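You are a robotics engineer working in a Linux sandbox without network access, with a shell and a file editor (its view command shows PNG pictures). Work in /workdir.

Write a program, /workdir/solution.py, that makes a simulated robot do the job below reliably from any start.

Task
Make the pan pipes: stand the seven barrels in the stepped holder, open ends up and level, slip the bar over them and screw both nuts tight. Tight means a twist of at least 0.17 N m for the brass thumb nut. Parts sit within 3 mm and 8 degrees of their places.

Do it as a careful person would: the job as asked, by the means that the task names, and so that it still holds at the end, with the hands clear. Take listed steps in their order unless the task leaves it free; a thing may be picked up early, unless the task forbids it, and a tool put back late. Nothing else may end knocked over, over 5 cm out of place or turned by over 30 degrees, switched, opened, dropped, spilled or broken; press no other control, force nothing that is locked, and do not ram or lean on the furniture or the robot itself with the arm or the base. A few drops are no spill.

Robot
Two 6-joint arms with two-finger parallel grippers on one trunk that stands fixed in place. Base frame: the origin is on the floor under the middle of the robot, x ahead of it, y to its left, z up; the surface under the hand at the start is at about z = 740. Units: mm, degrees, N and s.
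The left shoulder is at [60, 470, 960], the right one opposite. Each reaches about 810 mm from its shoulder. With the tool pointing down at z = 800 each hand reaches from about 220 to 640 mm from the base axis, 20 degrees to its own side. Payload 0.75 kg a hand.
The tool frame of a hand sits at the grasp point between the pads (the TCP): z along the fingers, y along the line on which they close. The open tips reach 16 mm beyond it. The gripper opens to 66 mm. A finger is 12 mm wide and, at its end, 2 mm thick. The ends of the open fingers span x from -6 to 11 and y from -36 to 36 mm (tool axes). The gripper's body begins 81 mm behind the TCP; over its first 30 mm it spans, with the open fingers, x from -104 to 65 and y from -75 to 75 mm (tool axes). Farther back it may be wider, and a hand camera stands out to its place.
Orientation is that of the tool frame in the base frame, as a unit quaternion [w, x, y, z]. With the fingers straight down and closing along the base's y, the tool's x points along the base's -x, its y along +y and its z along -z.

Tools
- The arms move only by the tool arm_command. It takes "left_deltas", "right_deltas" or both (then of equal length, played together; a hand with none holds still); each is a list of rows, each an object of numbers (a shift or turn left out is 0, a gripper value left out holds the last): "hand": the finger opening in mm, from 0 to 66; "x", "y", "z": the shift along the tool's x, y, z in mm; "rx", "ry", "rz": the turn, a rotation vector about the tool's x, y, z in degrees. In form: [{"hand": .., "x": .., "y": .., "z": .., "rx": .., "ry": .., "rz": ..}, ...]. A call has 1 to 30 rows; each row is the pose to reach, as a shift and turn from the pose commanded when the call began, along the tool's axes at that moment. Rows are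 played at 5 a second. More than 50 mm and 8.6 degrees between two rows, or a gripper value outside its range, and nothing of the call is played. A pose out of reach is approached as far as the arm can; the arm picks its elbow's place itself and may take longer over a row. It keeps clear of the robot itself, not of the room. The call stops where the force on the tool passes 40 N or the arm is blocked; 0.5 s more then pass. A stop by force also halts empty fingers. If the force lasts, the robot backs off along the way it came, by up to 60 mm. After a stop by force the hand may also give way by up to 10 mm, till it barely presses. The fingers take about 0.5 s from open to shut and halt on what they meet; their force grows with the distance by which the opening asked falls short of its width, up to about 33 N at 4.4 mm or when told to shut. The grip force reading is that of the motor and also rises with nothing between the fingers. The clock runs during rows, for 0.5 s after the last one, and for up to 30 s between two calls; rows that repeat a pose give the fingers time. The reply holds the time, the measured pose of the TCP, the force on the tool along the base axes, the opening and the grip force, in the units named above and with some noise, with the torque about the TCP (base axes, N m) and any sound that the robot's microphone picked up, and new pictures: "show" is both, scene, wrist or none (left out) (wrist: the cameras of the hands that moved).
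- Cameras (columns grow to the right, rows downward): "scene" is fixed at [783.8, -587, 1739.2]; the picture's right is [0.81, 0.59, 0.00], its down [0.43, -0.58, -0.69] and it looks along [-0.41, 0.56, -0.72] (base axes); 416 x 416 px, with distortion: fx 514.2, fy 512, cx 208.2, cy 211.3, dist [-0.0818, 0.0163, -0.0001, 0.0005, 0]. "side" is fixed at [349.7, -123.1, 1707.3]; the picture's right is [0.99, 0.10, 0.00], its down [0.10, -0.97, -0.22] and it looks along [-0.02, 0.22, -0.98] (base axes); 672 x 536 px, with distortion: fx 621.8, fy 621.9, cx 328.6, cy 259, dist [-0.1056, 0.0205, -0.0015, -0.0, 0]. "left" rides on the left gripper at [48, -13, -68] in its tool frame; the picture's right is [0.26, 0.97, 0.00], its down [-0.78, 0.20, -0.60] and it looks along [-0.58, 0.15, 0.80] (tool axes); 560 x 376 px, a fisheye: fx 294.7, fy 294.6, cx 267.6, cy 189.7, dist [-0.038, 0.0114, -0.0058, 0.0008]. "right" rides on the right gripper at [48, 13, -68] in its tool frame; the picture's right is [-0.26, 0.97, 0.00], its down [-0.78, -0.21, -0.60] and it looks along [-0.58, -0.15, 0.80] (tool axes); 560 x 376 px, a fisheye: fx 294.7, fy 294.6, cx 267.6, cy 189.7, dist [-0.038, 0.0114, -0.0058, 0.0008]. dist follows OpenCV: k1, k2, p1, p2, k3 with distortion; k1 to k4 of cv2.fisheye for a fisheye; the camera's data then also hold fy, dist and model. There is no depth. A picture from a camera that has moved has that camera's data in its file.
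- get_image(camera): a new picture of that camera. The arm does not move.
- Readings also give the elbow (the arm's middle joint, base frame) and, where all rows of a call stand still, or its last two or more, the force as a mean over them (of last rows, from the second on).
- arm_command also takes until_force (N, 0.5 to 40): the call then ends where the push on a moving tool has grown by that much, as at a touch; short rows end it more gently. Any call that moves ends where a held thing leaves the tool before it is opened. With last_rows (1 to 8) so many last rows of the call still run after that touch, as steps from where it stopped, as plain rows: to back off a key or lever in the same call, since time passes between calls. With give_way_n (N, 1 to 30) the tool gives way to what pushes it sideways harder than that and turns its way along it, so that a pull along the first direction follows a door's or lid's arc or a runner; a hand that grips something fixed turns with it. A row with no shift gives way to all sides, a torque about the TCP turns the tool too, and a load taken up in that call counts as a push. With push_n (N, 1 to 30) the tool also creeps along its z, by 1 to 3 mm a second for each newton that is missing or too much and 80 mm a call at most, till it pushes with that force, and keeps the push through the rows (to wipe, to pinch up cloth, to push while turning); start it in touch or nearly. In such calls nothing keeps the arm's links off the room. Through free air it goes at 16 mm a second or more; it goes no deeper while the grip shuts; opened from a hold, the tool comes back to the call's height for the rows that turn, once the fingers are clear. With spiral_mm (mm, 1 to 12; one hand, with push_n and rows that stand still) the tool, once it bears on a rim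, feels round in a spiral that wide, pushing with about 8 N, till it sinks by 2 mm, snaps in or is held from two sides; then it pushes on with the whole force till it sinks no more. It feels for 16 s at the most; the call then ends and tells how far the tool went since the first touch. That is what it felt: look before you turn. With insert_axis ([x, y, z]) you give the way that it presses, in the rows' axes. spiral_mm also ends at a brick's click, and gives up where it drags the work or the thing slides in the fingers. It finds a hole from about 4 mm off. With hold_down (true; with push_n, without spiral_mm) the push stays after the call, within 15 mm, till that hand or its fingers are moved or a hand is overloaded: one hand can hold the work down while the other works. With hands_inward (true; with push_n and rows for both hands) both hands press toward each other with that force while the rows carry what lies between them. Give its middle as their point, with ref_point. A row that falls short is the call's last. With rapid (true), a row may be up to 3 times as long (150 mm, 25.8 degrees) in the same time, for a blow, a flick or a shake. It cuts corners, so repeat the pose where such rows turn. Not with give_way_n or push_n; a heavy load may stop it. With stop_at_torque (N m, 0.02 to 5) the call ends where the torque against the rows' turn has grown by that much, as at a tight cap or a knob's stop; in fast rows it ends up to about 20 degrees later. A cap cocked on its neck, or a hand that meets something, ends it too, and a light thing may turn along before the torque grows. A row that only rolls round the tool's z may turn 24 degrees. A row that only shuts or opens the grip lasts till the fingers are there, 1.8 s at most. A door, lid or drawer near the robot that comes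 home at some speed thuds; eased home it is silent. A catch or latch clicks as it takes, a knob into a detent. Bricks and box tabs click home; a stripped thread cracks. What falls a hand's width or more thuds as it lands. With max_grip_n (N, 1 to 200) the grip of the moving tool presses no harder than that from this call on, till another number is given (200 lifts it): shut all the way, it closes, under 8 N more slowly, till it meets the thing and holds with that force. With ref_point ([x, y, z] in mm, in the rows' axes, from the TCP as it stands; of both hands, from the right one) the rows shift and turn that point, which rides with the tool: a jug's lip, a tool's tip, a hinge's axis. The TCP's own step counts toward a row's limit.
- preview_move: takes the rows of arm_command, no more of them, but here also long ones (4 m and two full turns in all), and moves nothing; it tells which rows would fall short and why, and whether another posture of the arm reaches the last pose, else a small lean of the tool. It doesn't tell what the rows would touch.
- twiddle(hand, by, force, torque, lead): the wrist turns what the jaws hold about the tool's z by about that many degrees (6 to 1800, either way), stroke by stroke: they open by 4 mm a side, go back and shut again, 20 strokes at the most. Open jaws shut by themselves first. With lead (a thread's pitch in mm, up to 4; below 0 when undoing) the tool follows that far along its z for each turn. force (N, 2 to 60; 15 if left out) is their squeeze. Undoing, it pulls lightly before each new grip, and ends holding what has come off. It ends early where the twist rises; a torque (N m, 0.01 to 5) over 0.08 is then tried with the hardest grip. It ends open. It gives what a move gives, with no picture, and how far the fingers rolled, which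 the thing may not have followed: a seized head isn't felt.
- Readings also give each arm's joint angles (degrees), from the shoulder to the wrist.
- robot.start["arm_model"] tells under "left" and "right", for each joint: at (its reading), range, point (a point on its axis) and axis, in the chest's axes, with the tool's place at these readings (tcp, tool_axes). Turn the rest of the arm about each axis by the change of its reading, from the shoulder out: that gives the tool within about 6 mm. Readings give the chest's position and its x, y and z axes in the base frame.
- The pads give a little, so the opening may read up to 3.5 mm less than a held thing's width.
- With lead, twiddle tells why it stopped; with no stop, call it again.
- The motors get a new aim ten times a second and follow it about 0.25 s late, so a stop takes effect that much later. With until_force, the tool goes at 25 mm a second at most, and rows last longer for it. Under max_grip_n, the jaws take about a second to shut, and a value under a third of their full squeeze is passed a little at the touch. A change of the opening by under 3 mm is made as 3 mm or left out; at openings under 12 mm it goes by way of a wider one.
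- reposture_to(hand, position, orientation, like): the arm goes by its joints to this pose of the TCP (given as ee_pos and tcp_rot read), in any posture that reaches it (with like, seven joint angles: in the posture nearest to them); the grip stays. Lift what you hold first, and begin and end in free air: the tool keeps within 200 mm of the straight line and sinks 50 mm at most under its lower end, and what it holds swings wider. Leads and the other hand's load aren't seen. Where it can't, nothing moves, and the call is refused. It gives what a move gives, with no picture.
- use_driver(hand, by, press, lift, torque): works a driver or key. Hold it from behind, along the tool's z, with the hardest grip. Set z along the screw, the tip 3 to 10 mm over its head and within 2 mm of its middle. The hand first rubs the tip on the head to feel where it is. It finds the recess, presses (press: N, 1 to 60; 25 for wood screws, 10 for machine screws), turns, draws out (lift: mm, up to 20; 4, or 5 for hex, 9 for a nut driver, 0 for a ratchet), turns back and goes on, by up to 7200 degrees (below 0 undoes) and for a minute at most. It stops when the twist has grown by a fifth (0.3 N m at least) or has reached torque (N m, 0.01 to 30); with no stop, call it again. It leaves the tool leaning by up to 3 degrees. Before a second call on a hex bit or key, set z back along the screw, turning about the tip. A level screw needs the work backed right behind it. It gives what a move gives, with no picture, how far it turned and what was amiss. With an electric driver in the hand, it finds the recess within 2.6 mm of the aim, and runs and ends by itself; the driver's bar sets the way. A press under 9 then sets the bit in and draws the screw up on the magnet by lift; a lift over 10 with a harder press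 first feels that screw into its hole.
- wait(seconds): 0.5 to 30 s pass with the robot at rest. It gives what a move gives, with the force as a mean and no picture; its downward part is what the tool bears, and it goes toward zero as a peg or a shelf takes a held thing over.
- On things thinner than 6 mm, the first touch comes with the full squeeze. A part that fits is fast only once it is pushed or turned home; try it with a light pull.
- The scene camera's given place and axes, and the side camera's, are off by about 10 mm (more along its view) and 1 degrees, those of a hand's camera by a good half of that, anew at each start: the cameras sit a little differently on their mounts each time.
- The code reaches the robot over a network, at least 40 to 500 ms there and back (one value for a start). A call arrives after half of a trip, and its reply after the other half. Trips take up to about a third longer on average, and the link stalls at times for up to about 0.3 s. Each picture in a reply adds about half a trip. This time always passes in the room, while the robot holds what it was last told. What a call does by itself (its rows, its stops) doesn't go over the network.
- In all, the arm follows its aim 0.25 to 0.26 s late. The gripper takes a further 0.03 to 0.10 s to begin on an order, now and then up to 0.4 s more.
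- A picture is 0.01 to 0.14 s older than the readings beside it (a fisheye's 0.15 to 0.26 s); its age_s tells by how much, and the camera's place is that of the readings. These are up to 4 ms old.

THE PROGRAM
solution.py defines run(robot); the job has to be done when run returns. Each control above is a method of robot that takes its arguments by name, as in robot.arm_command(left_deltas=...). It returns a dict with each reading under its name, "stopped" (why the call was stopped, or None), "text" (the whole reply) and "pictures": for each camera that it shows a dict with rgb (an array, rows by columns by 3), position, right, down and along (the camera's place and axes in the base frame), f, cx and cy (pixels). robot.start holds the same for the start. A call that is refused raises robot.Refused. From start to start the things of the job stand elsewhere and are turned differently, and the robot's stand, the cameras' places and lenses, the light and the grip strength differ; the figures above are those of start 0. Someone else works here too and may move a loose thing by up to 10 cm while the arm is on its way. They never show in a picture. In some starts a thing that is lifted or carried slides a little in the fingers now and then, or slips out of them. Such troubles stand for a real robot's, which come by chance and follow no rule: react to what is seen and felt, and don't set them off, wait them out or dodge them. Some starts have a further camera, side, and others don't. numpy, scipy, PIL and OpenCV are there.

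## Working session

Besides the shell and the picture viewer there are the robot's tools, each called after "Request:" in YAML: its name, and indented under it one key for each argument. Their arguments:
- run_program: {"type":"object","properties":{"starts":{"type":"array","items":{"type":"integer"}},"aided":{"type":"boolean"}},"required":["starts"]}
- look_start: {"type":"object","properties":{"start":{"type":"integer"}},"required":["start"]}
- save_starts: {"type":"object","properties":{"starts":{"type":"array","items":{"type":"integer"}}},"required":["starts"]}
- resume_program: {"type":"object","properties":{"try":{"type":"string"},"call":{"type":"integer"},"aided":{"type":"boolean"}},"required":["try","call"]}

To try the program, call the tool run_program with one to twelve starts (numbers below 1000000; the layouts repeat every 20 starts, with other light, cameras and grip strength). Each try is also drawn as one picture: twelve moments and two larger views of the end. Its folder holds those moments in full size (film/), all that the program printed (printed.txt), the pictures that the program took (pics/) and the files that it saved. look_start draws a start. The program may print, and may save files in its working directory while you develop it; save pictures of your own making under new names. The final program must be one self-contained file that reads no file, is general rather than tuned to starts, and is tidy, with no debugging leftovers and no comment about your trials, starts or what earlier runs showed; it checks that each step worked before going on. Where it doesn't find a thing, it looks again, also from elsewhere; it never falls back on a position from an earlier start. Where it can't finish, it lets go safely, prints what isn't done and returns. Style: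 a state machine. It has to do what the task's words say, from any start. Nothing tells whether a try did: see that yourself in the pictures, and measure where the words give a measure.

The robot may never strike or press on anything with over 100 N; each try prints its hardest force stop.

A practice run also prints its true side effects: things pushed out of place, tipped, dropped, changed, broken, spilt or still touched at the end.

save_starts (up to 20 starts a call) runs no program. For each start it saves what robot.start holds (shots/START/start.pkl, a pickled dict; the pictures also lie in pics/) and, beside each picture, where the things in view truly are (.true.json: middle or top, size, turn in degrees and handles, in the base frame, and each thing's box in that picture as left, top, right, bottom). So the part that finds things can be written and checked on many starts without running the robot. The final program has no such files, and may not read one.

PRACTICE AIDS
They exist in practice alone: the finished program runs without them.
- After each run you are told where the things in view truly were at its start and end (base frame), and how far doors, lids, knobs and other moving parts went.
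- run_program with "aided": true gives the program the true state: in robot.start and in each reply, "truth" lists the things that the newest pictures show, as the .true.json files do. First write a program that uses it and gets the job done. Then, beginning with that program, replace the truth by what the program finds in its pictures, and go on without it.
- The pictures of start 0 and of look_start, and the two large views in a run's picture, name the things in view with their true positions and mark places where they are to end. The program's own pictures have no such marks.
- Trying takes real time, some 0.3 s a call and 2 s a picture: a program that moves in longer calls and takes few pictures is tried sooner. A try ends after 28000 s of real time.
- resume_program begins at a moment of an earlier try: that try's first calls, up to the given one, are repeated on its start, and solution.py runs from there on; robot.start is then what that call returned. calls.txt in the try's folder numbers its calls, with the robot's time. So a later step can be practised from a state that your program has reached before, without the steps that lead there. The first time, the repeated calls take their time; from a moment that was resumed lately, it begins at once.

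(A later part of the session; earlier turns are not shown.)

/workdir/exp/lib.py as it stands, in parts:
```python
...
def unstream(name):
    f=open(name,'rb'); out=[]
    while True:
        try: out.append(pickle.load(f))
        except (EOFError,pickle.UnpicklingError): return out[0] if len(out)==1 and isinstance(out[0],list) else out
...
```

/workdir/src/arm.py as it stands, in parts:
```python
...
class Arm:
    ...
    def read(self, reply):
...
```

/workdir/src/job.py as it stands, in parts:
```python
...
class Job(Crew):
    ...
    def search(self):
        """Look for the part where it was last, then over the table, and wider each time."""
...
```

```bash
cd /workdir; grep -n "^== \|glide\|stopped\|nut:" runs/027_start2/printed.txt | sed -n '/nut/,$p' | cut -c1-230 | head -120
```

```text
164:== search left nut call 244 t 562 real 510
170:== pick left nut call 250 t 587 real 531
171:  look 253 l th-0 az-0 d [0.1 0.5 0.1] [ 0.  0. -0.] board:250/0.96 fingers:138/1.00 left nut:91/1.00  | est-true [-0.6  0.   1. ] tilt 1/0
174:left nut: the fingers did not get round it
175:== recover left nut call 255 t 606 real 542
176:== pick left nut call 256 t 608 real 544
177:  look 259 l th1 az-15 d [-0.3 -0.3  0.1] [-0. -0. -0.] board:270/0.92 fingers:130/0.68 left nut:88/0.99  | est-true [-0.6  0.2  1.1] tilt 1/0
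180:== carry left nut call 264 t 627 real 557
181:  look 266 l th-0 az-0 d [-0.1 -0.3 -0.1] [-0.  -0.1 -0.1] board:249/0.90 fingers:104/1.00 holder:62/0.97 left nut:109/0.81  | est-true [-0.7 -0.5  0.3] tilt 0/1
183:== insert left nut call 267 t 637 real 566
185:  look 273 l th2 az1 d [-0.   0.2  0.2] [-0. -0. -0.] board:236/0.92 fingers:112/0.92 holder:85/0.91 left nut:108/0.81  | est-true [-1.  -0.1  0.8] tilt 2/1
189:  look 276 l th2 az1 d [-0.6 -0.2 -0.2] [ 0.  -0.1 -0.1] board:239/0.92 fingers:109/0.94 holder:82/0.83 left nut:107/0.82  | est-true [-0.7 -0.9  0.2] tilt 2/1
191:  look 278 l th2 az1 d [ 1.2 -0.2 -0.3] [-0.   0.2  0.1] board:285/0.89 fingers:135/1.00 holder:65/0.91 left nut:74/0.99  | est-true [-0.6 -0.9  1.1] tilt 0/0
193:== reach_nut left nut call 278 t 655 real 586
194:== stroke left nut call 280 t 663 real 593
195:  look 280 l th2 az128 d [ 0.5 -0.3 -0.1] [ 0.2  0.2 -0. ] board:366/0.95 fingers:136/0.91 holder:29/0.90 left nut:92/1.00  | est-true [ 0.1 -1.   0.3] tilt 0/0
198:      glide 79 torque 0.09 F [0.0, -0.7, 10.1] w 23.5 height 6.0 turns 0.0 th-0 az172 pad [ 1.6 -0.  11.9] [([494.0, 45.0, 807.0], 1), ([493.0, 45.0, 807.0], 0), ([493.0, 45.0, 807.0], 0), 141.0]
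199:== stroke left nut call 292 t 716 real 652
200:  look 292 l th-0 az128 d [-0.7 -0.3  0.1] [-0.1 -0.  -0. ] board:381/0.94 fingers:137/0.89 holder:41/0.83 left nut:80/0.85  | est-true [-0.1 -0.3 -0.4] tilt 0/0
203:      glide 79 torque 0.11 F [7.3, -6.1, 6.5] w 24.0 height 4.6 turns 0.9 th0 az172 pad [ 0.1 -0.2  6.3] [([492.0, 45.0, 807.0], 1), ([493.0, 45.0, 806.0], 0), ([493.0, 45.0, 807.0], 0), -176.0]
204:== stroke left nut call 303 t 766 real 707
205:  look 303 l th-0 az128 d [ 0.3  0.3 -0.3] [ 0.   0.1 -0. ] board:375/0.95 fingers:137/0.88 holder:32/0.81 left nut:79/0.99  | est-true [ 0.1 -0.5  0.5] tilt 0/0
208:      glide 79 torque 0.08 F [4.9, -4.0, 9.5] w 23.5 height 4.5 turns 1.8 th-0 az172 pad [ 1.  -0.2 10.3] [([493.0, 45.0, 806.0], 0), ([493.0, 45.0, 807.0], 0), ([493.0, 45.0, 806.0], 0), -129.0]
209:== stroke left nut call 315 t 814 real 750
210:  look 315 l th-1 az128 d [-0.1  0.1  0.4] [-0. -0.  0.] board:377/0.95 fingers:134/0.88 holder:39/0.87 left nut:76/0.88  | est-true [ 0.1 -0.5  0.1] tilt 0/0
213:      glide 79 torque 0.11 F [1.4, -0.6, 5.1] w 24.0 height 3.1 turns 2.6 th-1 az172 pad [0.  0.9 7.8] [([493.0, 46.0, 807.0], 0), ([493.0, 46.0, 807.0], 0), ([493.0, 46.0, 806.0], 0), -87.0]
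214:== stroke left nut call 327 t 863 real 788
215:  look 327 l th-1 az128 d [-0.3 -0.5 -0.4] [ 0.2 -0.  -0. ] board:397/0.95 fingers:134/0.88 holder:55/1.00 left nut:77/0.94  | est-true [ 0.2 -1.4  0.9] tilt 0/0
218:      glide 79 torque 0.07 F [4.3, -4.2, 8.5] w 23.5 height 2.8 turns 3.5 th-0 az172 pad [0.5 0.2 7.1] [([493.0, 46.0, 807.0], 0), ([493.0, 46.0, 807.0], 0), ([493.0, 45.0, 806.0], 0), -39.0]
219:== stroke left nut call 339 t 912 real 829
220:  look 339 l th-1 az128 d [0.1 0.1 0.1] [-0.  -0.  -0.1] board:371/0.96 fingers:133/0.89 holder:35/0.97 left nut:77/0.88  | est-true [ 0.1 -0.2 -0.5] tilt 0/0
223:      glide 79 torque 0.08 F [-5.3, 3.6, 5.2] w 24.0 height 1.5 turns 4.4 th1 az172 pad [-1.6  0.5  6.8] [([493.0, 46.0, 806.0], 0), ([493.0, 46.0, 807.0], 0), ([493.0, 46.0, 807.0], 0), 4.0]
224:== stroke left nut call 350 t 963 real 873
225:  look 350 l th-1 az128 d [ 0.1  0.3 -0.1] [0.1 0.  0. ] board:400/0.95 fingers:138/0.87 holder:37/0.89 left nut:78/0.95  | est-true [ 0.2 -1.  -0.4] tilt 0/0
228:      glide 79 torque 0.19 F [3.7, -4.3, 7.3] w 23.5 height 0.6 turns 5.3 th0 az172 pad [-0.7  0.3  2.8] [([492.0, 46.0, 807.0], 1), ([493.0, 46.0, 807.0], 0), ([493.0, 46.0, 807.0], 0), 55.0]
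229:== stroke left nut call 361 t 1012 real 918
230:  look 361 l th-0 az128 d [0.4 0.2 0. ] [-0.1  0.   0. ] board:378/0.95 fingers:134/0.90 holder:32/0.81 left nut:77/0.92  | est-true [ 0.2 -0.3 -0.7] tilt 0/0
233:   !stopped 365 stopped in row 30 (left hand): the held thing left the tool; the commanded pose is now the measured one
234:      glide 79 torque -0.02 F [-0.8, 0.9, -1.2] w 0.0 height 0.0 turns 6.1 th2 az9 pad [14.   3.3  9.1] [([491.0, 46.0, 807.0], 2), 55.0]
235:left nut: stopped in row 30 (left hand): the held thing left the tool; the commanded pose is now the measured one
236:== recover left nut call 365 t 1030 real 934
237:== reach_nut left nut call 366 t 1031 real 935
238:== stroke left nut call 369 t 1041 real 941
239:  look 369 l th-1 az128 d [ 0.1 -0.7  0.2] [ 0.  -0.  -0.2] board:395/0.96 fingers:133/0.88 holder:44/0.98 left nut:77/0.94  | est-true [-0.9 -1.2 -0.1] tilt 0/0
242:   !stopped 374 stopped in row 5 (left hand): the torque grew by the amount asked; the commanded pose is now the measured one
243:      glide 79 torque -0.17 F [-0.4, -1.1, 0.8] w 23.5 height 0.0 turns 6.1 th-0 az111 pad [ 0.2 -1.2  5.1] [([493.0, 45.0, 807.0], 0), 54.0]
244:== stroke left nut call 377 t 1056 real 952
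245:  look 377 l th1 az128 d [ 0.1  0.1 -0. ] [-0.   0.   0.1] board:401/0.95 fingers:136/0.87 holder:32/0.84 left nut:86/0.87  | est-true [-0.9 -0.3 -0.5] tilt 0/0
248:   !stopped 382 stopped in row 20 (left hand): the held thing left the tool; the commanded pose is now the measured one
249:      glide 79 torque -0.04 F [-0.7, 1.3, -1.1] w 0.0 height 0.0 turns 6.2 th1 az50 pad [10.2 13.5  5. ] [([491.0, 45.0, 807.0], 2), 54.0]
250:left nut: stopped in row 20 (left hand): the held thing left the tool; the commanded pose is now the measured one
251:== recover left nut call 382 t 1070 real 965
252:== reach_nut left nut call 383 t 1072 real 966
253:== stroke left nut call 386 t 1080 real 971
254:  look 386 l th0 az128 d [ 0.2 -0.   0.1] [-0.  -0.1 -0. ] board:374/0.95 fingers:135/0.87 holder:27/0.96 left nut:84/0.85  | est-true [-1.  -0.4 -0.6] tilt 0/0
257:   !stopped 391 stopped in row 8 (left hand): the held thing left the tool; the commanded pose is now the measured one
258:      glide 79 torque -0.01 F [0.6, 0.8, -1.4] w 0.0 height 0.0 turns 6.2 th2 az-24 pad [11.  -6.6  7.5] [([491.0, 46.0, 807.0], 2), ([489.0, 48.0, 807.0], 2), 44.0]
259:left nut: stopped in row 8 (left hand): the held thing left the tool; the commanded pose is now the measured one
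260:== recover left nut call 391 t 1099 real 1020
261:== reach_nut left nut call 392 t 1101 real 1022
262:== stroke left nut call 396 t 1113 real 1029
263:  look 396 l th1 az128 d [ 1.9 -2.1 -0. ] [ 0.1 -0.1 -0.5] board:402/0.95 fingers:135/0.87 holder:31/0.97 left nut:85/0.94  | est-true [ 1.1 -1.   0.4] tilt 0/0
266:   !stopped 403 stopped in row 21 (left hand): the held thing left the tool; the commanded pose is now the measured one
267:      glide 79 torque -0.02 F [-0.3, -0.6, 0.5] w 0.0 height 0.3 turns 6.2 th-1 az44 pad [-12.3 -18.    5.2] [([492.0, 48.0, 807.0], 2), 43.0]
268:left nut: stopped in row 21 (left hand): the held thing left the tool; the commanded pose is now the measured one
269:== recover left nut call 403 t 1132 real 1045
270:== reach_nut left nut call 404 t 1133 real 1046
271:== stroke left nut call 407 t 1141 real 1054
272:  look 407 l th0 az128 d [ 0.5  0.7 -0.1] [-0.   0.2  0. ] bar:94/0.65 board:394/0.95 fingers:135/0.86 holder:32/0.91 left nut:87/0.91  | est-true [ 0.7 -0.4 -0.1] tilt 0/0
275:   !stopped 412 stopped in row 9 (left hand): the held thing left the tool; the commanded pose is now the measured one
276:      glide 79 torque 0.05 F [-0.3, -0.8, -2.5] w 0.0 height 0.0 turns 6.2 th2 az-27 pad [10.3 -5.2  8.8] [([489.0, 48.0, 807.0], 2), ([488.0, 49.0, 807.0], 2), 11.0]
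277:left nut: stopped in row 9 (left hand): the held thing left the tool; the commanded pose is now the measured one
278:== recover left nut call 412 t 1161 real 1094
279:== reach_nut left nut call 413 t 1162 real 1095
280:== stroke left nut call 417 t 1174 real 1102
281:  look 417 l th0 az128 d [ 1.2 -2.1  0.7] [ 0.  -0.3 -0.5] board:376/0.96 fingers:136/0.86 holder:30/0.93 left nut:85/0.95  | est-true [ 1.7 -0.9  0.5] tilt 0/0
284:   !stopped 421 stopped in row 3 (left hand): the torque grew by the amount asked; the commanded pose is now the measured one
285:      glide 67 torque -0.29 F [-6.2, 4.7, -2.6] w 23.5 height 0.4 turns 6.2 th0 az125 pad [-0.9  0.2  3.7] [([490.0, 49.0, 807.0], 0), 7.0]
286:      glide 15 torque 0.31 F [-8.4, 6.0, -0.3] w 23.5 height 0.4 turns 6.2 th-1 az65 pad [0.6 3.1 4.2] [([490.0, 49.0, 807.0], 1), -18.0]
287:== search right nut call 424 t 1188 real 1115
293:== pick right nut call 431 t 1223 real 1136
294:  look 433 r th-10 az-75 d [-0.   0.7  0.4] [ 0.  -0.   0.1] board:14/0.93 fingers:121/0.96 right nut:84/0.95  | est-true [-5.5 -0.5 -0.1] tilt 0/0
297:== carry right nut call 438 t 1243 real 1147
298:  look 441 r th-11 az-166 d [-0.4 -0.8 -0.3] [-0.1 -0.1  0.1] bar:135/0.69 board:429/0.82 fingers:87/1.00 holder:78/0.91 right nut:99/0.72  | est-true [-0.9 -0.9  0.5] tilt 1/2
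300:== insert right nut call 442 t 1263 real 1162
302:  look 446 r th-11 az-164 d [ 0.2 -0.   0.2] [ 0.  -0.  -0.1] bar:134/0.68 board:422/0.85 fingers:90/0.82 holder:88/0.89 right nut:98/0.88  | est-true [-1.1 -0.7  0.2] tilt 0/2
306:  look 450 r th-12 az-164 d [-0.3  0.1 -0.2] [ 0. -0.  0.] bar:124/0.60 board:399/0.85 fingers:90/0.78 holder:87/0.93 right nut:95/0.81  | est-true [-0.9 -0.9 -0.2] tilt 1/0
308:  look 452 r th-12 az-164 d [-0.1  0.   0.1] [-0.  0.  0.] board:497/0.87 fingers:120/0.98 holder:92/0.92 right nut:67/0.91  | est-true [-1.9 -0.9 -0.4] tilt 0/0
310:== reach_nut right nut call 452 t 1278 real 1176
311:== stroke right nut call 453 t 1285 real 1181
312:  look 453 r th14 az92 d [-0.3  0.4  0.3] [ 0.1 -0.   0.1] board:277/0.96 fingers:105/0.90 holder:53/0.91 right nut:74/0.96  | est-true [-1.8 -1.  -0.1] tilt 0/0
315:      glide 24 torque 0.16 F [-4.3, -7.0, 2.1] w 23.5 height 6.0 turns 0.0 th14 az-4 pad [ 1.7  0.5 13.8] [([491.0, 49.0, 807.0], 2), -63.0]
316:== stroke right nut call 461 t 1308 real 1200
317:  look 461 r th14 az92 d [ 0.4 -0.3 -0.3] [ 0.1  0.  -0.1] board:273/0.95 fingers:104/0.86 holder:54/0.94 right nut:73/0.96  | est-true [-0.9 -0.7 -0.4] tilt 0/0
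320:      glide 24 torque 0.08 F [-9.5, -11.3, 3.3] w 23.5 height 5.8 turns 0.3 th14 az-4 pad [ 1.4  0.2 14.5] [([490.0, 49.0, 807.0], 0), -155.0]
321:== stroke right nut call 470 t 1333 real 1219
322:  look 470 r th14 az92 d [-0.4  0.1  0.2] [-0.  -0.   0.1] board:291/0.96 fingers:116/0.86 holder:54/0.91 right nut:73/0.99  | est-true [-1.8 -0.5  0.3] tilt 0/0
325:      glide 24 torque 0.06 F [-8.9, -9.8, 0.7] w 23.5 height 5.4 turns 0.5 th14 az-4 pad [ 0.3 -0.2 10.9] [([490.0, 49.0, 806.0], 0), 117.0]
326:== stroke right nut call 479 t 1358 real 1238
327:  look 479 r th14 az92 d [0.5 0.1 0. ] [-0.   0.   0.1] board:278/0.95 fingers:114/0.87 holder:43/0.88 right nut:72/0.96  | est-true [-1.  -0.6 -0.2] tilt 0/0
330:      glide 24 torque 0.03 F [-7.7, -10.3, 1.9] w 23.5 height 5.0 turns 0.8 th14 az-4 pad [ 1.7 -0.3 13.1] [([490.0, 49.0, 807.0], 0), 25.0]
331:== stroke right nut call 489 t 1383 real 1259
332:  look 489 r th14 az92 d [-0.2  0.2 -0. ] [ 0.  -0.1 -0.1] board:284/0.96 fingers:113/0.89 holder:42/0.86 right nut:71/0.97  | est-true [-1.  -0.6 -0.2] tilt 0/0
335:      glide 24 torque 0.08 F [-3.8, -4.8, 1.0] w 23.5 height 4.9 turns 1.1 th14 az-4 pad [ 2.2  0.1 12. ] [([490.0, 49.0, 807.0], 0), -65.0]
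336:== stroke right nut call 497 t 1407 real 1278
337:  look 497 r th14 az92 d [-0.4 -0.5  0. ] [-0.   0.   0.1] board:280/0.96 fingers:109/0.86 holder:43/0.84 right nut:71/0.96  | est-true [-1.9 -0.7 -0.3] tilt 0/0
340:      glide 24 torque 0.11 F [-8.5, -11.0, 1.9] w 23.5 height 4.8 turns 1.3 th14 az-4 pad [ 1.2  0.2 11.1] [([490.0, 49.0, 807.0], 0), -153.0]
341:== stroke right nut call 506 t 1432 real 1297
342:  look 506 r th14 az92 d [-0.1  0.2 -0.2] [-0.1 -0.   0.1] board:278/0.95 fingers:107/0.88 holder:46/0.87 right nut:76/0.91  | est-true [-1.9 -0.6  0.5] tilt 0/0
345:      glide 24 torque 0.18 F [-8.7, -10.6, 1.3] w 23.5 height 4.6 turns 1.6 th14 az-3 pad [ 1.7  0.1 12.1] [([491.0, 49.0, 807.0], 1), 116.0]
346:== stroke right nut call 513 t 1454 real 1315
347:  look 513 r th14 az92 d [ 0.2 -0.1  0.2] [ 0.   0.1 -0. ] board:281/0.94 fingers:106/0.87 holder:43/0.95 right nut:68/0.96  | est-true [-0.9 -0.4 -0. ] tilt 0/0
350:      glide 24 torque 0.12 F [-9.3, -11.1, -0.4] w 23.5 height 4.1 turns 1.9 th14 az-4 pad [ 1.5 -0.1 10.5] [([491.0, 49.0, 807.0], 1), 25.0]
351:== stroke right nut call 521 t 1480 real 1337
352:  look 521 r th14 az92 d [0.3 0.1 0.6] [ 0.1 -0.2 -0.2] board:278/0.96 fingers:108/0.85 holder:43/0.88 right nut:70/0.89  | est-true [-0.8 -0.2 -0.3] tilt 0/0
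355:      glide 24 torque 0.05 F [-9.0, -11.4, -0.4] w 23.5 height 3.8 turns 2.1 th14 az-3 pad [ 0.3 -0.6 10.1] [([490.0, 49.0, 807.0], 0), -65.0]
356:== stroke right nut call 529 t 1503 real 1356
357:  look 529 r th14 az92 d [-0.4  0.2 -0.5] [-0.   0.1  0.1] board:286/0.93 fingers:114/0.88 holder:43/0.88 right nut:68/0.88  | est-true [-0.9 -0.2 -0.7] tilt 0/0
360:      glide 24 torque 0.10 F [-9.4, -11.4, 0.2] w 23.5 height 3.4 turns 2.4 th14 az-4 pad [ 1.2 -0.6 10.6] [([490.0, 49.0, 807.0], 0), -156.0]
361:== stroke right nut call 537 t 1528 real 1378
```

```bash
cd /workdir; for r in 027_start13 027_start19 027_start16 027_start1; do echo "### $r"; grep -n "glide\|stopped\|nut:" runs/$r/printed.txt | cut -c1-200 ; done | head -130
```

```text
### 027_start13
172:  look 253 l th0 az179 d [ 0.1 -0.1  0.2] [ 0.1 -0.  -0.1] board:217/0.88 fingers:106/0.67 holder:5/0.20 left nut:75/1.00  | est-true [0.5 0.2 0.6] tilt 0/0
176:  look 261 l th-1 az-45 d [-0.3 -0.6 -0.2] [-0.   0.1 -0.1] board:281/0.87 fingers:79/0.84 holder:43/0.93 left nut:81/0.89  | est-true [-0.3 -0.4  0. ] tilt 0/3
180:  look 268 l th-1 az-44 d [-0.   0.2  0.2] [ 0.1 -0.1 -0.1] board:279/0.88 fingers:80/0.85 holder:48/0.92 left nut:81/0.88  | est-true [-0.3  0.4  0.4] tilt 1/3
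184:  look 272 l th-1 az-45 d [-0.4  0.1  0.1] [-0.1 -0.1 -0. ] board:279/0.91 fingers:79/0.80 holder:52/0.87 left nut:80/0.85  | est-true [-0.4 -0.3  0.3] tilt 1/0
186:  look 274 l th-1 az-44 d [ 0.3 -0.1 -0.1] [-0.1  0.1 -0. ] board:291/0.86 fingers:101/0.85 holder:42/0.95 left nut:59/0.97  | est-true [-0.9 -0.3  0.4] tilt 0/0
190:  look 276 l th-0 az124 d [ 0.4 -0.1 -0.2] [-0.   0.   0.1] bar:87/0.61 board:354/0.95 fingers:103/0.90 holder:52/0.92 left nut:67/0.96  | est-true [-0.7 -0.4 -0.4] tilt 0/0
193:      glide 78 torque 0.03 F [5.4, -4.3, 8.7] w 23.8 height 5.5 turns 0.0 th-0 az172 pad [ 2.   0.4 12. ] [([443.0, 45.0, 807.0], 0), ([443.0, 45.0, 806.0], 0), ([443.0, 45.0, 807.0], 0), -85.0]
195:  look 288 l th-1 az124 d [-0.5 -0.3 -0.1] [ 0.1 -0.1 -0.1] bar:98/0.64 board:363/0.94 fingers:107/0.92 holder:53/0.94 left nut:67/0.94  | est-true [-0.4 -0.4 -0.4] tilt 0/0
198:      glide 78 torque 0.07 F [-1.8, 0.5, 4.7] w 23.4 height 4.5 turns 0.9 th0 az172 pad [-1.3  0.5  7.7] [([443.0, 45.0, 807.0], 0), ([442.0, 46.0, 807.0], 0), ([443.0, 46.0, 807.0], 0), -38.0]
200:  look 300 l th-0 az124 d [0.5 0.1 0.2] [-0.   0.1  0.1] bar:95/0.64 board:355/0.96 fingers:102/0.92 holder:61/0.84 left nut:68/0.91  | est-true [-0.5 -0.3  0.5] tilt 0/0
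203:      glide 78 torque 0.06 F [3.6, -4.2, 7.6] w 23.8 height 4.5 turns 1.7 th-0 az172 pad [0.5 0.6 8.6] [([443.0, 45.0, 807.0], 1), ([443.0, 45.0, 807.0], 0), ([443.0, 45.0, 806.0], 0), 12.0]
205:  look 311 l th-0 az124 d [-0.6 -0.1  0.1] [ 0.1 -0.1 -0.1] bar:97/0.67 board:366/0.95 fingers:103/0.91 holder:53/0.91 left nut:67/0.88  | est-true [-0.2 -0.4  0.5] tilt 0/0
208:      glide 78 torque 0.09 F [1.3, -0.9, 5.5] w 23.4 height 3.4 turns 2.6 th0 az172 pad [-0.6  0.4  7. ] [([443.0, 45.0, 807.0], 0), ([443.0, 45.0, 807.0], 0), ([443.0, 45.0, 807.0], 0), 56.0]
210:  look 323 l th-0 az124 d [ 0.4 -0.2 -0.3] [-0.   0.1  0.1] bar:95/0.63 board:355/0.96 fingers:102/0.92 holder:57/0.86 left nut:66/0.97  | est-true [ 0.1 -0.2  0.6] tilt 0/0
213:      glide 78 torque 0.12 F [2.5, -2.1, 3.1] w 23.4 height 2.6 turns 3.5 th-0 az172 pad [-0.9 -0.6  5.7] [([443.0, 45.0, 807.0], 0), ([443.0, 45.0, 807.0], 0), ([443.0, 45.0, 807.0], 0), 110.0]
215:  look 335 l th-1 az124 d [ 0.6  0.7 -0.1] [-0.1  0.2  0.1] bar:102/0.59 board:356/0.96 fingers:102/0.91 holder:56/0.80 left nut:66/0.98  | est-true [-0.1 -0.5 -0.3] tilt 0/0
218:      glide 78 torque 0.07 F [2.8, -2.0, 6.1] w 23.8 height 1.6 turns 4.3 th-0 az172 pad [1.  0.1 5.3] [([443.0, 45.0, 807.0], 0), ([443.0, 45.0, 807.0], 0), ([443.0, 45.0, 807.0], 0), 159.0]
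220:  look 349 l th-0 az124 d [-0.5 -0.3 -0.1] [ 0.1 -0.1 -0. ] bar:99/0.62 board:366/0.95 fingers:103/0.91 holder:52/0.90 left nut:66/0.92  | est-true [-0.2 -0.6 -0.8] tilt 0/0
223:   !stopped 356 stopped in row 18 (left hand): the torque grew by the amount asked; the commanded pose is now the measured one
224:      glide 78 torque -0.09 F [-0.2, -0.6, 0.2] w 23.4 height 0.1 turns 5.2 th-0 az177 pad [ 0.7 -0.2  5. ] [([444.0, 45.0, 807.0], 1), ([443.0, 45.0, 807.0], 0), ([443.0, 45.0, 806.0], 0), -150.0
226:  look 361 l th-1 az124 d [-0.1  0.2  0.2] [ 0. -0. -0.] bar:98/0.64 board:357/0.95 fingers:102/0.92 holder:40/0.95 left nut:64/0.98  | est-true [-0.2 -0.7 -0.1] tilt 0/0
229:   !stopped 366 stopped in row 3 (left hand): the torque grew by the amount asked; the commanded pose is now the measured one
230:      glide 78 torque -0.19 F [0.9, -1.6, 1.4] w 23.4 height 0.0 turns 6.1 th-0 az118 pad [ 0.2 -0.   6.4] [([443.0, 45.0, 807.0], 0), -150.0]
231:      glide 15 torque 0.15 F [-3.1, 2.5, 0.6] w 23.4 height 0.0 turns 6.1 th-0 az57 pad [1.1 0.1 7.2] [([443.0, 45.0, 807.0], 1), -156.0]
239:  look 382 r th-10 az-75 d [ 0.2 -0.2  0.4] [-0.   0.1  0.1] board:182/0.98 fingers:116/0.98 right nut:80/0.99  | est-true [0.  0.2 0.4] tilt 0/0
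242:right nut: the fingers did not get round it
245:  look 389 r th-10 az165 d [-0.   0.3  0.1] [ 0.1 -0.1 -0.1] board:243/0.96 fingers:112/0.82 holder:5/0.80 right nut:80/0.99  | est-true [0.1 0.  0.4] tilt 1/0
249:  look 399 r th-9 az-75 d [-0.3  0.2 -0.2] [-0.1  0.   0.1] bar:63/0.57 board:241/0.92 fingers:90/0.86 holder:17/0.29 right nut:85/0.66 REFUTED {'holder'} | est-true [0.5 0.7 0.1] tilt 1/0
253:  look 405 r th-10 az-76 d [ 0.   0.5 -0. ] [ 0. -0. -0.] bar:51/0.49 board:257/0.91 fingers:88/0.86 holder:4/0.00 right nut:91/0.69 REFUTED {'bar'} | est-true [-0.   1.   0.4] tilt 1/1
257:  look 411 r th-11 az-76 d [-0.  -0.3 -0.1] [-0.  0.  0.] bar:49/0.49 board:255/0.90 fingers:89/0.85 holder:2/0.00 right nut:87/0.82 REFUTED {'bar'} | est-true [0.2 0.1 0.5] tilt 1/0
259:  look 413 r th-11 az-75 d [-0.1  0.3  0.2] [ 0.  -0.1  0. ] bar:68/0.53 board:320/0.90 fingers:113/0.98 holder:13/0.00 right nut:57/0.95 REFUTED {'holder'} | est-true [ 0.3 -0.1  0.2] tilt 0/0
263:  look 415 r th-0 az-148 d [-0.4 -0.3 -0.3] [ 0.1 -0.  -0. ] board:381/0.86 fingers:108/0.93 holder:75/0.89 right nut:70/0.93  | est-true [-0.  -0.3 -0.5] tilt 0/0
266:      glide 83 torque 0.11 F [2.2, 1.8, 9.1] w 23.4 height 5.3 turns 0.0 th-0 az-120 pad [ 0.5 -0.1 10.6] [([443.0, 45.0, 807.0], 0), ([444.0, 45.0, 807.0], 0), ([443.0, 45.0, 806.0], 0), 60.0]
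268:  look 427 r th-1 az-148 d [ 0.  -0.2  0.1] [0.1 0.  0. ] board:382/0.89 fingers:112/0.95 holder:84/0.88 right nut:66/0.95  | est-true [ 0.2  0.  -0.2] tilt 0/0
271:      glide 83 torque 0.06 F [5.7, 5.8, 5.2] w 23.4 height 4.6 turns 0.9 th0 az-120 pad [0.1 0.1 6.1] [([443.0, 45.0, 807.0], 0), ([443.0, 45.0, 806.0], 0), ([443.0, 45.0, 807.0], 0), 91.0]
273:  look 438 r th-1 az-148 d [0.4 0.7 0. ] [-0.   0.  -0.2] board:385/0.86 fingers:109/0.92 holder:81/0.83 right nut:69/0.88  | est-true [ 0.2 -0.1  0.4] tilt 0/0
276:      glide 83 torque 0.07 F [6.0, 6.2, 8.7] w 23.4 height 4.2 turns 1.8 th-0 az-120 pad [ 1.   1.5 11.5] [([443.0, 45.0, 806.0], 0), ([444.0, 45.0, 807.0], 0), ([443.0, 45.0, 807.0], 0), 120.0]
278:  look 451 r th-0 az-148 d [-0.3 -0.9 -0.1] [0.  0.  0.2] board:384/0.89 fingers:110/0.95 holder:83/0.86 right nut:68/0.90  | est-true [0.2 0.2 0.2] tilt 0/0
281:      glide 83 torque 0.10 F [5.5, 3.5, 7.9] w 23.4 height 3.2 turns 2.8 th-0 az-120 pad [ 0.8 -1.   7. ] [([443.0, 45.0, 807.0], 0), ([443.0, 45.0, 807.0], 0), ([444.0, 45.0, 807.0], 0), 150.0]
283:  look 462 r th-1 az-148 d [-0.   0.2  0.2] [-0.   0.1 -0. ] board:385/0.88 fingers:109/0.90 holder:85/0.82 right nut:67/0.93  | est-true [0.3 0.2 0.3] tilt 0/0
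286:      glide 83 torque 0.08 F [-0.7, -1.2, 3.2] w 23.4 height 2.2 turns 3.7 th0 az-120 pad [-0.1 -0.2  5.2] [([444.0, 46.0, 807.0], 1), ([443.0, 45.0, 807.0], 0), ([443.0, 45.0, 807.0], 0), 180.0]
288:  look 473 r th-1 az-148 d [ 0.3 -0.2 -0.4] [-0.  0.  0.] board:383/0.86 fingers:109/0.90 holder:87/0.85 right nut:67/0.94  | est-true [0.1 0.3 0.5] tilt 0/0
291:      glide 83 torque 0.09 F [4.2, 3.9, 8.3] w 23.4 height 1.5 turns 4.6 th-0 az-120 pad [ 0.4 -0.1  5.8] [([443.0, 46.0, 807.0], 0), ([443.0, 46.0, 806.0], 0), ([443.0, 45.0, 806.0], 0), -150.0]
293:  look 485 r th-0 az-148 d [-0.2  0.2  0.1] [-0.  -0.1  0. ] board:389/0.90 fingers:110/0.98 holder:83/0.80 right nut:69/0.93  | est-true [-0.   0.3  0.4] tilt 0/0
296:      glide 83 torque 0.29 F [6.0, 4.8, 7.0] w 23.4 height 0.4 turns 5.5 th0 az-119 pad [-0.3 -1.2  2.9] [([443.0, 45.0, 807.0], 0), ([443.0, 45.0, 806.0], 0), ([443.0, 45.0, 806.0], 0), -117.0]
298:  look 496 r th-1 az-148 d [0.4 0.3 0. ] [-0.1  0.  -0. ] board:382/0.89 fingers:111/0.88 holder:75/0.79 right nut:67/0.91  | est-true [-0.   0.1  0.2] tilt 0/0
301:   !stopped 500 stopped in row 3 (right hand): the torque grew by the amount asked; the commanded pose is now the measured one
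302:      glide 83 torque -0.13 F [-6.3, -7.5, -1.5] w 23.4 height 0.2 turns 6.5 th0 az-153 pad [-0.7 -0.6  5.2] [([442.0, 45.0, 807.0], 0), -117.0]
304:  look 503 r th-1 az-148 d [-0.2 -0.2  0.1] [-0. -0. -0.] board:381/0.89 fingers:106/0.91 holder:79/0.85 right nut:69/0.97  | est-true [-0.2 -0.2 -0.1] tilt 0/0
307:   !stopped 507 stopped in row 3 (right hand): the torque grew by the amount asked; the commanded pose is now the measured one
308:      glide 83 torque -0.14 F [3.1, 4.7, 2.6] w 23.4 height 0.0 turns 6.5 th-0 az-152 pad [1.  0.  4.3] [([443.0, 45.0, 806.0], 0), -117.0]
309:   !stopped 508 stopped in row 15 (right hand): the held thing left the tool; the commanded pose is now the measured one
310:      glide 15 torque -0.02 F [-4.5, -5.7, -0.6] w 0.0 height 0.0 turns 6.5 th1 az149 pad [-13.9   8.3   5.6] [([444.0, 45.0, 807.0], 2), -117.0]
311:right nut: stopped in row 15 (right hand): the held thing left the tool; the commanded pose is now the measured one
315:  look 512 r th-1 az-148 d [ 0.1 -0.1 -0.1] [ 0. -0.  0.] board:386/0.88 fingers:112/0.89 holder:78/0.90 right nut:68/0.96  | est-true [-0.2 -0.3 -0.3] tilt 0/0
318:   !stopped 518 stopped in row 3 (right hand): the torque grew by the amount asked; the commanded pose is now the measured one
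319:      glide 83 torque -0.12 F [2.1, 2.5, 1.4] w 23.4 height 0.0 turns 6.5 th0 az-150 pad [ 0.1 -0.6  5.1] [([443.0, 45.0, 806.0], 0), -117.0]
320:   !stopped 519 stopped in row 15 (right hand): the held thing left the tool; the commanded pose is now the measured one
321:      glide 15 torque -0.04 F [-4.1, -5.9, -1.0] w 0.0 height 0.0 turns 6.5 th2 az150 pad [-14.7   8.    5. ] [([444.0, 45.0, 807.0], 2), -117.0]
322:right nut: stopped in row 15 (right hand): the held thing left the tool; the commanded pose is now the measured one
326:  look 523 r th1 az-148 d [-0.4 -0.2  0.1] [ 0. -0.  0.] board:379/0.88 fingers:110/0.97 holder:85/0.86 right nut:74/0.85  | est-true [-0.3 -0.3 -0.4] tilt 0/0
329:   !stopped 527 stopped in row 9 (right hand): the torque grew by the amount asked; the commanded pose is now the measured one
330:      glide 83 torque -0.21 F [-4.4, -4.6, -0.9] w 23.4 height 0.0 turns 6.5 th1 az-175 pad [-0.3  0.5  3.5] [([443.0, 45.0, 807.0], 0), -143.0]
331:      glide 15 torque 0.04 F [1.3, 4.4, 0.7] w 19.9 height 0.0 turns 6.6 th0 az126 pad [-6.1  9.6  3.7] [([443.0, 45.0, 807.0], 0), -153.0]
### 027_start19
172:  look 237 l th-10 az-75 d [-0.2  0.3  0. ] [0.  0.1 0. ] board:213/0.97 fingers:106/0.84 holder:7/1.00 left nut:74/0.97  | est-true [-0.3  0.4  1.1] tilt 0/0
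176:  look 244 l th-10 az15 d [ 0.5  0.  -0. ] [ 0.  -0.1  0.1] board:295/0.94 fingers:73/0.90 holder:82/0.89 left nut:84/0.81  | est-true [-0.1 -0.9  0.9] tilt 0/0
180:  look 250 l th-11 az16 d [-0.3 -0.2  0.1] [-0.  0.  0.] board:247/0.92 fingers:79/0.89 holder:91/0.84 left nut:77/0.88  | est-true [-0.5 -0.4  0.4] tilt 1/2
184:  look 259 l th-11 az16 d [-0.6  0.3  0.2] [ 0.1 -0.4 -0. ] board:241/0.93 fingers:79/0.94 holder:81/0.94 left nut:79/0.82  | est-true [-1.  -1.1  0.6] tilt 1/1
186:  look 261 l th-11 az15 d [ 1.2 -0.4 -1. ] [-0.1  0.4  0. ] board:293/0.94 fingers:104/0.88 holder:94/0.88 left nut:64/0.97  | est-true [ 0.2 -0.9  0.7] tilt 0/0
190:  look 262 l th-1 az132 d [ 0.3 -0.   0.3] [ 0.1  0.2 -0.1] board:355/0.95 fingers:100/0.98 holder:52/0.88 left nut:66/0.98  | est-true [ 0.6 -0.9  0.5] tilt 0/0
193:      glide 80 torque 0.09 F [3.6, -3.9, 7.6] w 24.0 height 6.0 turns 0.0 th0 az172 pad [ 0.9  0.7 10.7] [([444.0, 145.0, 807.0], 1), ([443.0, 145.0, 807.0], 0), ([443.0, 145.0, 807.0], 0), -148.0
195:  look 274 l th-1 az132 d [-0.3 -0.2  0.2] [ 0.  -0.1 -0. ] board:351/0.96 fingers:98/1.00 holder:47/0.85 left nut:66/0.98  | est-true [ 0.4 -0.9  0.1] tilt 0/0
198:      glide 80 torque 0.10 F [1.4, -2.0, 7.3] w 23.8 height 5.0 turns 0.9 th0 az172 pad [0.2 0.5 9.5] [([444.0, 145.0, 807.0], 1), ([443.0, 145.0, 807.0], 0), ([443.0, 145.0, 807.0], 0), -106.0]
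200:  look 286 l th-0 az132 d [-0.  -0.  -0.2] [ 0.  0. -0.] board:355/0.96 fingers:99/1.00 holder:47/0.85 left nut:67/0.94  | est-true [ 0.5 -0.9  0.1] tilt 0/0
203:      glide 80 torque 0.12 F [1.0, -3.1, 10.0] w 23.5 height 4.0 turns 1.8 th-0 az172 pad [0.5 0.5 9.3] [([443.0, 145.0, 807.0], 0), ([443.0, 145.0, 807.0], 0), ([443.0, 145.0, 807.0], 0), -67.0]
205:  look 298 l th-1 az132 d [ 0.3 -0.1 -0.1] [-0. -0.  0.] board:356/0.95 fingers:99/1.00 holder:49/0.88 left nut:66/0.92  | est-true [ 0.6 -0.9  0.4] tilt 0/0
208:      glide 80 torque 0.13 F [4.8, -2.9, 7.3] w 24.0 height 3.3 turns 2.7 th-0 az172 pad [0.2 0.3 7.2] [([443.0, 145.0, 806.0], 0), ([443.0, 145.0, 807.0], 0), ([443.0, 145.0, 807.0], 0), -28.0]
210:  look 310 l th-1 az132 d [ 0.9 -0.1  0.1] [-0.  -0.2  0. ] board:364/0.96 fingers:100/0.98 holder:48/0.85 left nut:66/0.97  | est-true [ 0.6 -0.9  0.4] tilt 0/0
213:      glide 80 torque 0.10 F [4.6, -3.7, 7.6] w 23.6 height 2.2 turns 3.6 th-0 az172 pad [0.2 0.8 6.3] [([443.0, 145.0, 807.0], 0), ([443.0, 145.0, 807.0], 0), ([443.0, 145.0, 807.0], 0), 16.0]
215:  look 322 l th-1 az132 d [-0.8  0.3  0.6] [ 0.1  0.3 -0.1] board:356/0.95 fingers:103/1.00 holder:44/0.93 left nut:68/1.00  | est-true [ 0.5 -0.8  1. ] tilt 0/0
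218:      glide 80 torque 0.10 F [1.9, -2.4, 7.3] w 23.5 height 1.9 turns 4.4 th-0 az172 pad [1.2 0.4 6.6] [([443.0, 145.0, 807.0], 0), ([443.0, 145.0, 807.0], 0), ([443.0, 145.0, 807.0], 0), 54.0]
220:  look 334 l th-1 az132 d [-0.8  0.  -0.3] [-0.  -0.1  0.1] board:351/0.96 fingers:99/1.00 holder:40/0.95 left nut:66/1.00  | est-true [ 0.5 -0.8  0. ] tilt 0/0
223:      glide 80 torque 0.21 F [2.2, -3.1, 4.4] w 23.8 height 0.9 turns 5.3 th1 az172 pad [-0.5  0.6  3.1] [([444.0, 145.0, 807.0], 1), ([443.0, 145.0, 807.0], 0), ([443.0, 145.0, 807.0], 0), 119.0]
225:  look 346 l th-1 az132 d [ 0.5 -0.1  0.1] [-0.1 -0.1 -0. ] board:352/0.95 fingers:100/1.00 holder:49/0.90 left nut:66/1.00  | est-true [ 0.5 -0.9  0. ] tilt 0/0
228:   !stopped 351 stopped in row 13 (left hand): the torque grew by the amount asked; the commanded pose is now the measured one
229:      glide 80 torque -0.14 F [2.5, -1.6, 1.3] w 23.6 height 0.0 turns 6.2 th0 az85 pad [0.4 0.5 4.9] [([443.0, 145.0, 807.0], 0), 119.0]
231:  look 354 l th-1 az132 d [ 0.1 -0.1 -0.2] [0. 0. 0.] board:354/0.95 fingers:99/1.00 holder:46/0.85 left nut:64/0.97  | est-true [ 0.5 -0.9  0. ] tilt 0/0
234:   !stopped 359 stopped in row 5 (left hand): the torque grew by the amount asked; the commanded pose is now the measured one
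235:      glide 80 torque -0.12 F [2.3, -0.9, 1.1] w 23.5 height 0.0 turns 6.4 th-0 az117 pad [ 0.5 -1.   4.4] [([443.0, 145.0, 807.0], 0), 120.0]
236:      glide 15 torque 0.31 F [-6.6, 2.8, -1.1] w 23.6 height 0.0 turns 6.4 th0 az57 pad [1.1 1.3 6.8] [([443.0, 145.0, 807.0], 0), 119.0]
244:  look 375 r th-30 az-75 d [ 0.1 -0.4  0.2] [ 0.   0.  -0.1] board:118/0.82 fingers:140/1.00 right nut:112/0.52  | est-true [ 0.1 -0.2  0.1] tilt 0/0
248:  look 383 r th-31 az-151 d [ 0.  -0.3  0.3] [0.1 0.  0.1] board:278/0.97 fingers:95/0.60 holder:2/0.00 right nut:122/0.80  | est-true [ 0.4 -0.   0.2] tilt 1/1
252:  look 390 r th-29 az-150 d [-0.4 -0.2  0. ] [ 0.   0.  -0.1] board:177/0.95 fingers:84/0.56 holder:16/0.88 right nut:121/0.83  | est-true [ 0.2 -0.9  1. ] tilt 0/1
256:  look 398 r th-30 az-149 d [-0.2  0.2  0.1] [-0.  -0.1  0. ] board:158/0.96 fingers:84/0.54 holder:16/0.88 right nut:118/0.82  | est-true [ 0.3 -0.9  0.9] tilt 1/0
258:  look 400 r th-29 az-149 d [ 0.2  0.1 -0.8] [-0.  0.  0.] board:304/0.93 fingers:131/0.64 holder:11/0.18 right nut:89/0.87  | est-true [ 0.4 -0.8  1.7] tilt 0/0
262:  look 404 l th-1 az116 d [-0.5 -0.2 -0.5] [-0.1 -0.  -0. ] board:339/0.88 fingers:93/0.71 holder:38/0.63 right nut:68/0.85  | est-true [ 0.1 -0.3 -0.6] tilt 0/0
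265:      glide 75 torque 0.11 F [1.9, -4.3, 12.1] w 23.5 height 5.3 turns 0.0 th-0 az176 pad [-0.3 -0.7 11.5] [([445.0, 144.0, 807.0], 2), ([443.0, 144.0, 807.0], 0), ([443.0, 144.0, 807.0], 0), 178.
267:  look 416 l th-1 az116 d [ 0.9  0.3 -0.4] [-0.1  0.1  0. ] board:342/0.87 fingers:97/0.66 holder:39/0.69 right nut:66/0.91  | est-true [ 0.2  0.6 -0.2] tilt 0/0
270:      glide 75 torque 0.13 F [6.1, -7.1, 7.8] w 23.5 height 4.6 turns 0.8 th0 az176 pad [-0.6 -0.3  5.9] [([444.0, 145.0, 808.0], 1), ([443.0, 145.0, 807.0], 0), ([443.0, 145.0, 806.0], 0), -123.0
272:  look 427 l th-0 az116 d [-0.3  0.1  0.3] [ 0.1  0.1 -0. ] board:333/0.88 fingers:97/0.66 holder:44/0.64 right nut:65/0.94  | est-true [ 0.  -0.4  0.1] tilt 0/0
275:      glide 75 torque 0.08 F [1.0, -1.1, 7.4] w 23.5 height 4.0 turns 1.7 th-0 az176 pad [-0.7  0.1  8.7] [([443.0, 145.0, 807.0], 0), ([443.0, 145.0, 807.0], 0), ([443.0, 145.0, 807.0], 0), -64.0
277:  look 439 l th-0 az116 d [-0.  -0.4 -0.2] [ 0. -0. -0.] board:336/0.88 fingers:97/0.68 holder:44/0.68 right nut:66/0.92  | est-true [-0.1 -0.2  0.4] tilt 0/0
280:      glide 75 torque 0.06 F [4.3, -4.5, 10.0] w 23.5 height 3.2 turns 2.5 th0 az176 pad [-0.4 -0.5  6.8] [([443.0, 145.0, 807.0], 0), ([443.0, 145.0, 806.0], 0), ([443.0, 145.0, 807.0], 0), -4.0]
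282:  look 450 l th-0 az116 d [-0.3  0.4  0. ] [ 0. -0.  0.] board:338/0.90 fingers:96/0.70 holder:44/0.68 right nut:66/0.85  | est-true [-0.3 -0.1 -0.6] tilt 0/0
285:      glide 75 torque 0.07 F [4.8, -7.3, 6.5] w 23.5 height 2.2 turns 3.3 th0 az176 pad [-0.7  0.3  3.3] [([444.0, 146.0, 807.0], 1), ([443.0, 145.0, 806.0], 0), ([443.0, 145.0, 806.0], 0), 56.0]
287:  look 461 l th-1 az116 d [ 0.3 -0.3 -0.1] [-0.   0.1 -0.1] board:337/0.89 fingers:98/0.66 holder:41/0.63 right nut:67/0.91  | est-true [-0.3 -0.1 -0.3] tilt 0/0
290:      glide 75 torque 0.07 F [3.7, -3.7, 7.7] w 23.5 height 1.5 turns 4.2 th0 az176 pad [-0.5  0.1  4.8] [([443.0, 146.0, 807.0], 0), ([443.0, 145.0, 806.0], 0), ([443.0, 145.0, 807.0], 0), 117.0]
292:  look 472 l th-0 az116 d [-0.1 -0.   0.4] [-0. -0. -0.] board:337/0.89 fingers:94/0.72 holder:40/0.68 right nut:65/0.75  | est-true [-0.4  0.  -0.3] tilt 0/0
295:      glide 75 torque 0.07 F [-2.4, 1.7, 5.1] w 23.5 height 0.5 turns 5.0 th-0 az176 pad [-0.7  0.1  4.4] [([443.0, 145.0, 807.0], 0), ([443.0, 145.0, 806.0], 0), ([443.0, 145.0, 807.0], 0), 177.0
297:  look 485 l th-0 az116 d [-0.1 -0.1 -0.4] [ 0.  -0.1  0. ] board:332/0.90 fingers:96/0.69 holder:45/0.69 right nut:65/0.85  | est-true [-0.4  0.2 -0.3] tilt 0/0
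300:      glide 75 torque 0.43 F [3.7, -6.0, 7.8] w 23.6 height 0.0 turns 5.8 th0 az176 pad [-3.4 -0.4  2.9] [([443.0, 146.0, 807.0], 0), ([443.0, 145.0, 807.0], 0), ([443.0, 145.0, 807.0], 0), 6.0]
302:  look 496 l th-0 az116 d [0.2 0.7 0.1] [-0.1  0.   0.1] board:340/0.88 fingers:97/0.68 holder:38/0.63 right nut:67/0.76  | est-true [-0.5  0.2 -0.7] tilt 0/0
305:   !stopped 500 stopped in row 3 (left hand): the torque grew by the amount asked; the commanded pose is now the measured one
306:      glide 75 torque -0.20 F [-0.5, 0.8, 0.2] w 24.0 height 0.0 turns 6.7 th0 az113 pad [0.4 0.2 3. ] [([443.0, 145.0, 806.0], 0), 6.0]
308:  look 503 l th-1 az116 d [-0.5  0.   0.4] [-0.  -0.1 -0.1] board:347/0.85 fingers:102/0.68 holder:38/0.63 right nut:61/0.75  | est-true [-0.4  0.2 -1.3] tilt 0/0
311:   !stopped 509 stopped in row 17 (left hand): the held thing left the tool; the commanded pose is now the measured one
312:      glide 75 torque -0.09 F [-6.1, 6.7, -2.1] w 0.0 height 0.0 turns 6.7 th3 az-69 pad [ -3.8 -18.6   6.9] [([442.0, 145.0, 807.0], 1), ([439.0, 147.0, 807.0], 2), 6.0]
313:right nut: stopped in row 17 (left hand): the held thing left the tool; the commanded pose is now the measured one
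317:  look 514 l th-1 az117 d [ 3.5 -2.  -0. ] [0.  0.  0.4] board:351/0.85 fingers:102/0.68 holder:38/0.74 right nut:65/0.89  | est-true [ 0.5  0.3 -0.3] tilt 0/0
320:   !stopped 521 stopped in row 29 (left hand): the torque grew by the amount asked; the commanded pose is now the measured one
321:      glide 75 torque -0.19 F [2.4, -3.6, 5.0] w 15.6 height 0.0 turns 6.7 th-3 az4 pad [-14.9  -1.6   8.2] [([442.0, 147.0, 807.0], 2), 6.0]
323:  look 525 l th0 az116 d [-0.3  0.1 -0.1] [0. 0. 0.] board:339/0.89 fingers:95/0.69 holder:45/0.69 right nut:66/0.76  | est-true [ 0.4  0.5 -0.5] tilt 0/0
326:   !stopped 530 stopped in row 7 (left hand): the torque grew by the amount asked; the commanded pose is now the measured one
327:      glide 75 torque -0.14 F [3.9, -3.5, 1.5] w 23.6 height 0.0 turns 7.0 th0 az92 pad [ 0.7 -1.6  5.5] [([441.0, 146.0, 807.0], 0), 6.0]
328:      glide 15 torque 0.31 F [-9.0, 8.8, -2.0] w 23.5 height 0.0 turns 7.1 th-1 az33 pad [2.3 2.5 8.6] [([441.0, 147.0, 808.0], 1), 6.0]
### 027_start16
171:  look 226 l th10 az90 d [ 0.  -0.1  0.3] [-0. -0. -0.] board:106/0.98 fingers:118/0.94 left nut:78/0.95  | est-true [ 0.2 -0.4  0.8] tilt 1/0
175:  look 240 l th10 az-150 d [-0.5 -1.4 -0.2] [-0. -0.  0.] board:255/0.69 fingers:87/0.84 holder:59/0.80 left nut:88/0.91  | est-true [-0.4  0.1  0.3] tilt 0/1
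```

```bash
cd /workdir; ls runs/027_start2 | grep -v '^o0' ; cat exp/lib.py; cat > tmp/snd.py <<'E'
exec(open('/workdir/exp/lib.py').read())
import re
for r in sys.argv[1:]:
    L=unstream(f'/workdir/runs/{r}/log.pkl')
    keys=set()
    for i,(n,k,o) in enumerate(L):
        keys|=set(o)
        for l in o.get('text','').split('\n'):
            if re.search('sound|hear|crack|thud|click|micro',l): print(r,i,l[:200])
    print(keys)
print(L[365][2]['text'][:3000])
E
python3 tmp/snd.py 027_start2 2>&1 | cut -c1-600 | tail -50
```

```text
calls.txt
film
film.png
log.pkl
pics
printed.txt
snaps.pkl
solution.py
states.pkl
import sys,pickle,os
for f in ('geo','kin','track','kit','world','arm','blob','plan'): exec(open(f'/workdir/src/{f}.py').read())
np.set_printoptions(suppress=True,precision=2,linewidth=200)
import __main__
def unstream(name):
    f=open(name,'rb'); out=[]
    while True:
        try: out.append(pickle.load(f))
        except (EOFError,pickle.UnpicklingError): return out[0] if len(out)==1 and isinstance(out[0],list) else out
def load(d):
    L=unstream(d+'/log.pkl'); S=unstream(d+'/snaps.pkl')
    off=0
    if os.path.exists(d+'/base.txt'): off=int(open(d+'/base.txt').read())
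    for s in S:
        n=s['n']-off
        while s['side'] not in L[n][2]['pictures']: n-=1
        s['view']=View(L[n][2]['pictures'][s['side']])
    return L,S
def P(T): return f'{T[:3,3]} z{T[:3,2]*57.3}'
exec(open('/workdir/exp/dev.py').read().split('def overlay')[1].split('_fit=')[0].join(['def overlay','']))
def fresh(b):
    w,a=pickle.loads(b)
    for n,p in w.parts.items():
        p.solids=barrel_solids(n) if n in BARRELS else nut_solids() if 'nut' in n else globals()[n+'_solids']()
    return w,a
_fit=World.fit
def fit(s,*a,**k):
    s.marks=_fit(s,*a,**k); return s.marks
World.fit=fit
def marks(w): return ' '.join(f'{k}:{c}/{v:.2f}' for k,(c,v) in sorted(w.marks.items()))
{'stopped in row 20 (right hand)', 'stopped', 'stopped in row 10 (right hand)', 'right_force', 'left_ee_pos', 'right_mean force', 'stopped in row 21 (left hand)', "right joints allow a turn about the tool's z of", 'right_grip_width', 'left_elbow', 'right_joint angles', 'text', 'left_force', 'left_mean force', 'right_moment', 'left_grip_force', 'stopped in row 12 (right hand)', 'stopped in row 5 (left hand)', 'stopped in row 8 (left hand)', 'left_tcp_rot', 'stopped in row 8 (right hand)', 'time_s', 'truth', 'stopped in row 20 (left hand)', 'left_joint angles', 'right_elbow', 'chest position', '
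time_s: 1029.8
left_ee_pos: [510.2, 135.3, 872.3]
left_tcp_rot: [0.026, -0.076, 0.997, -0.009]
left_force: [-0.8, 0.9, -1.2]
left_moment: [0.02, 0.03, -0.02]
left_grip_width: 0.0
left_grip_force: 17.0
left_joint angles: [37.1, 45.7, 0.0, 54.9, -1.2, 76.6, 46.0]
left_elbow: [265.1, 315.9, 1127.1]
right_ee_pos: [352.0, -472.7, 1066.4]
right_tcp_rot: [0.013, 0.024, 1.0, 0.015]
right_force: [0.8, 0.0, 0.3]
right_moment: [0.0, 0.0, 0.01]
right_grip_width: 49.5
right_grip_force: 0.0
right_joint angles: [-1.7, -13.7, 0.0, 103.6, 1.6, 88.7, 1.1]
right_elbow: [46.9, -470.1, 1266.0]
left joints allow a turn about the tool's z of: [220.0, -130.0]
chest position: [0.0, 0.1, 960.1]
chest axes: [[1.0, 0.0, -0.0001], [0.0, 1.0, 0.0001], [0.0001, -0.0001, 1.0]]
stopped in row 30 (left hand): the held thing left the tool; the commanded pose is now the measured one
```

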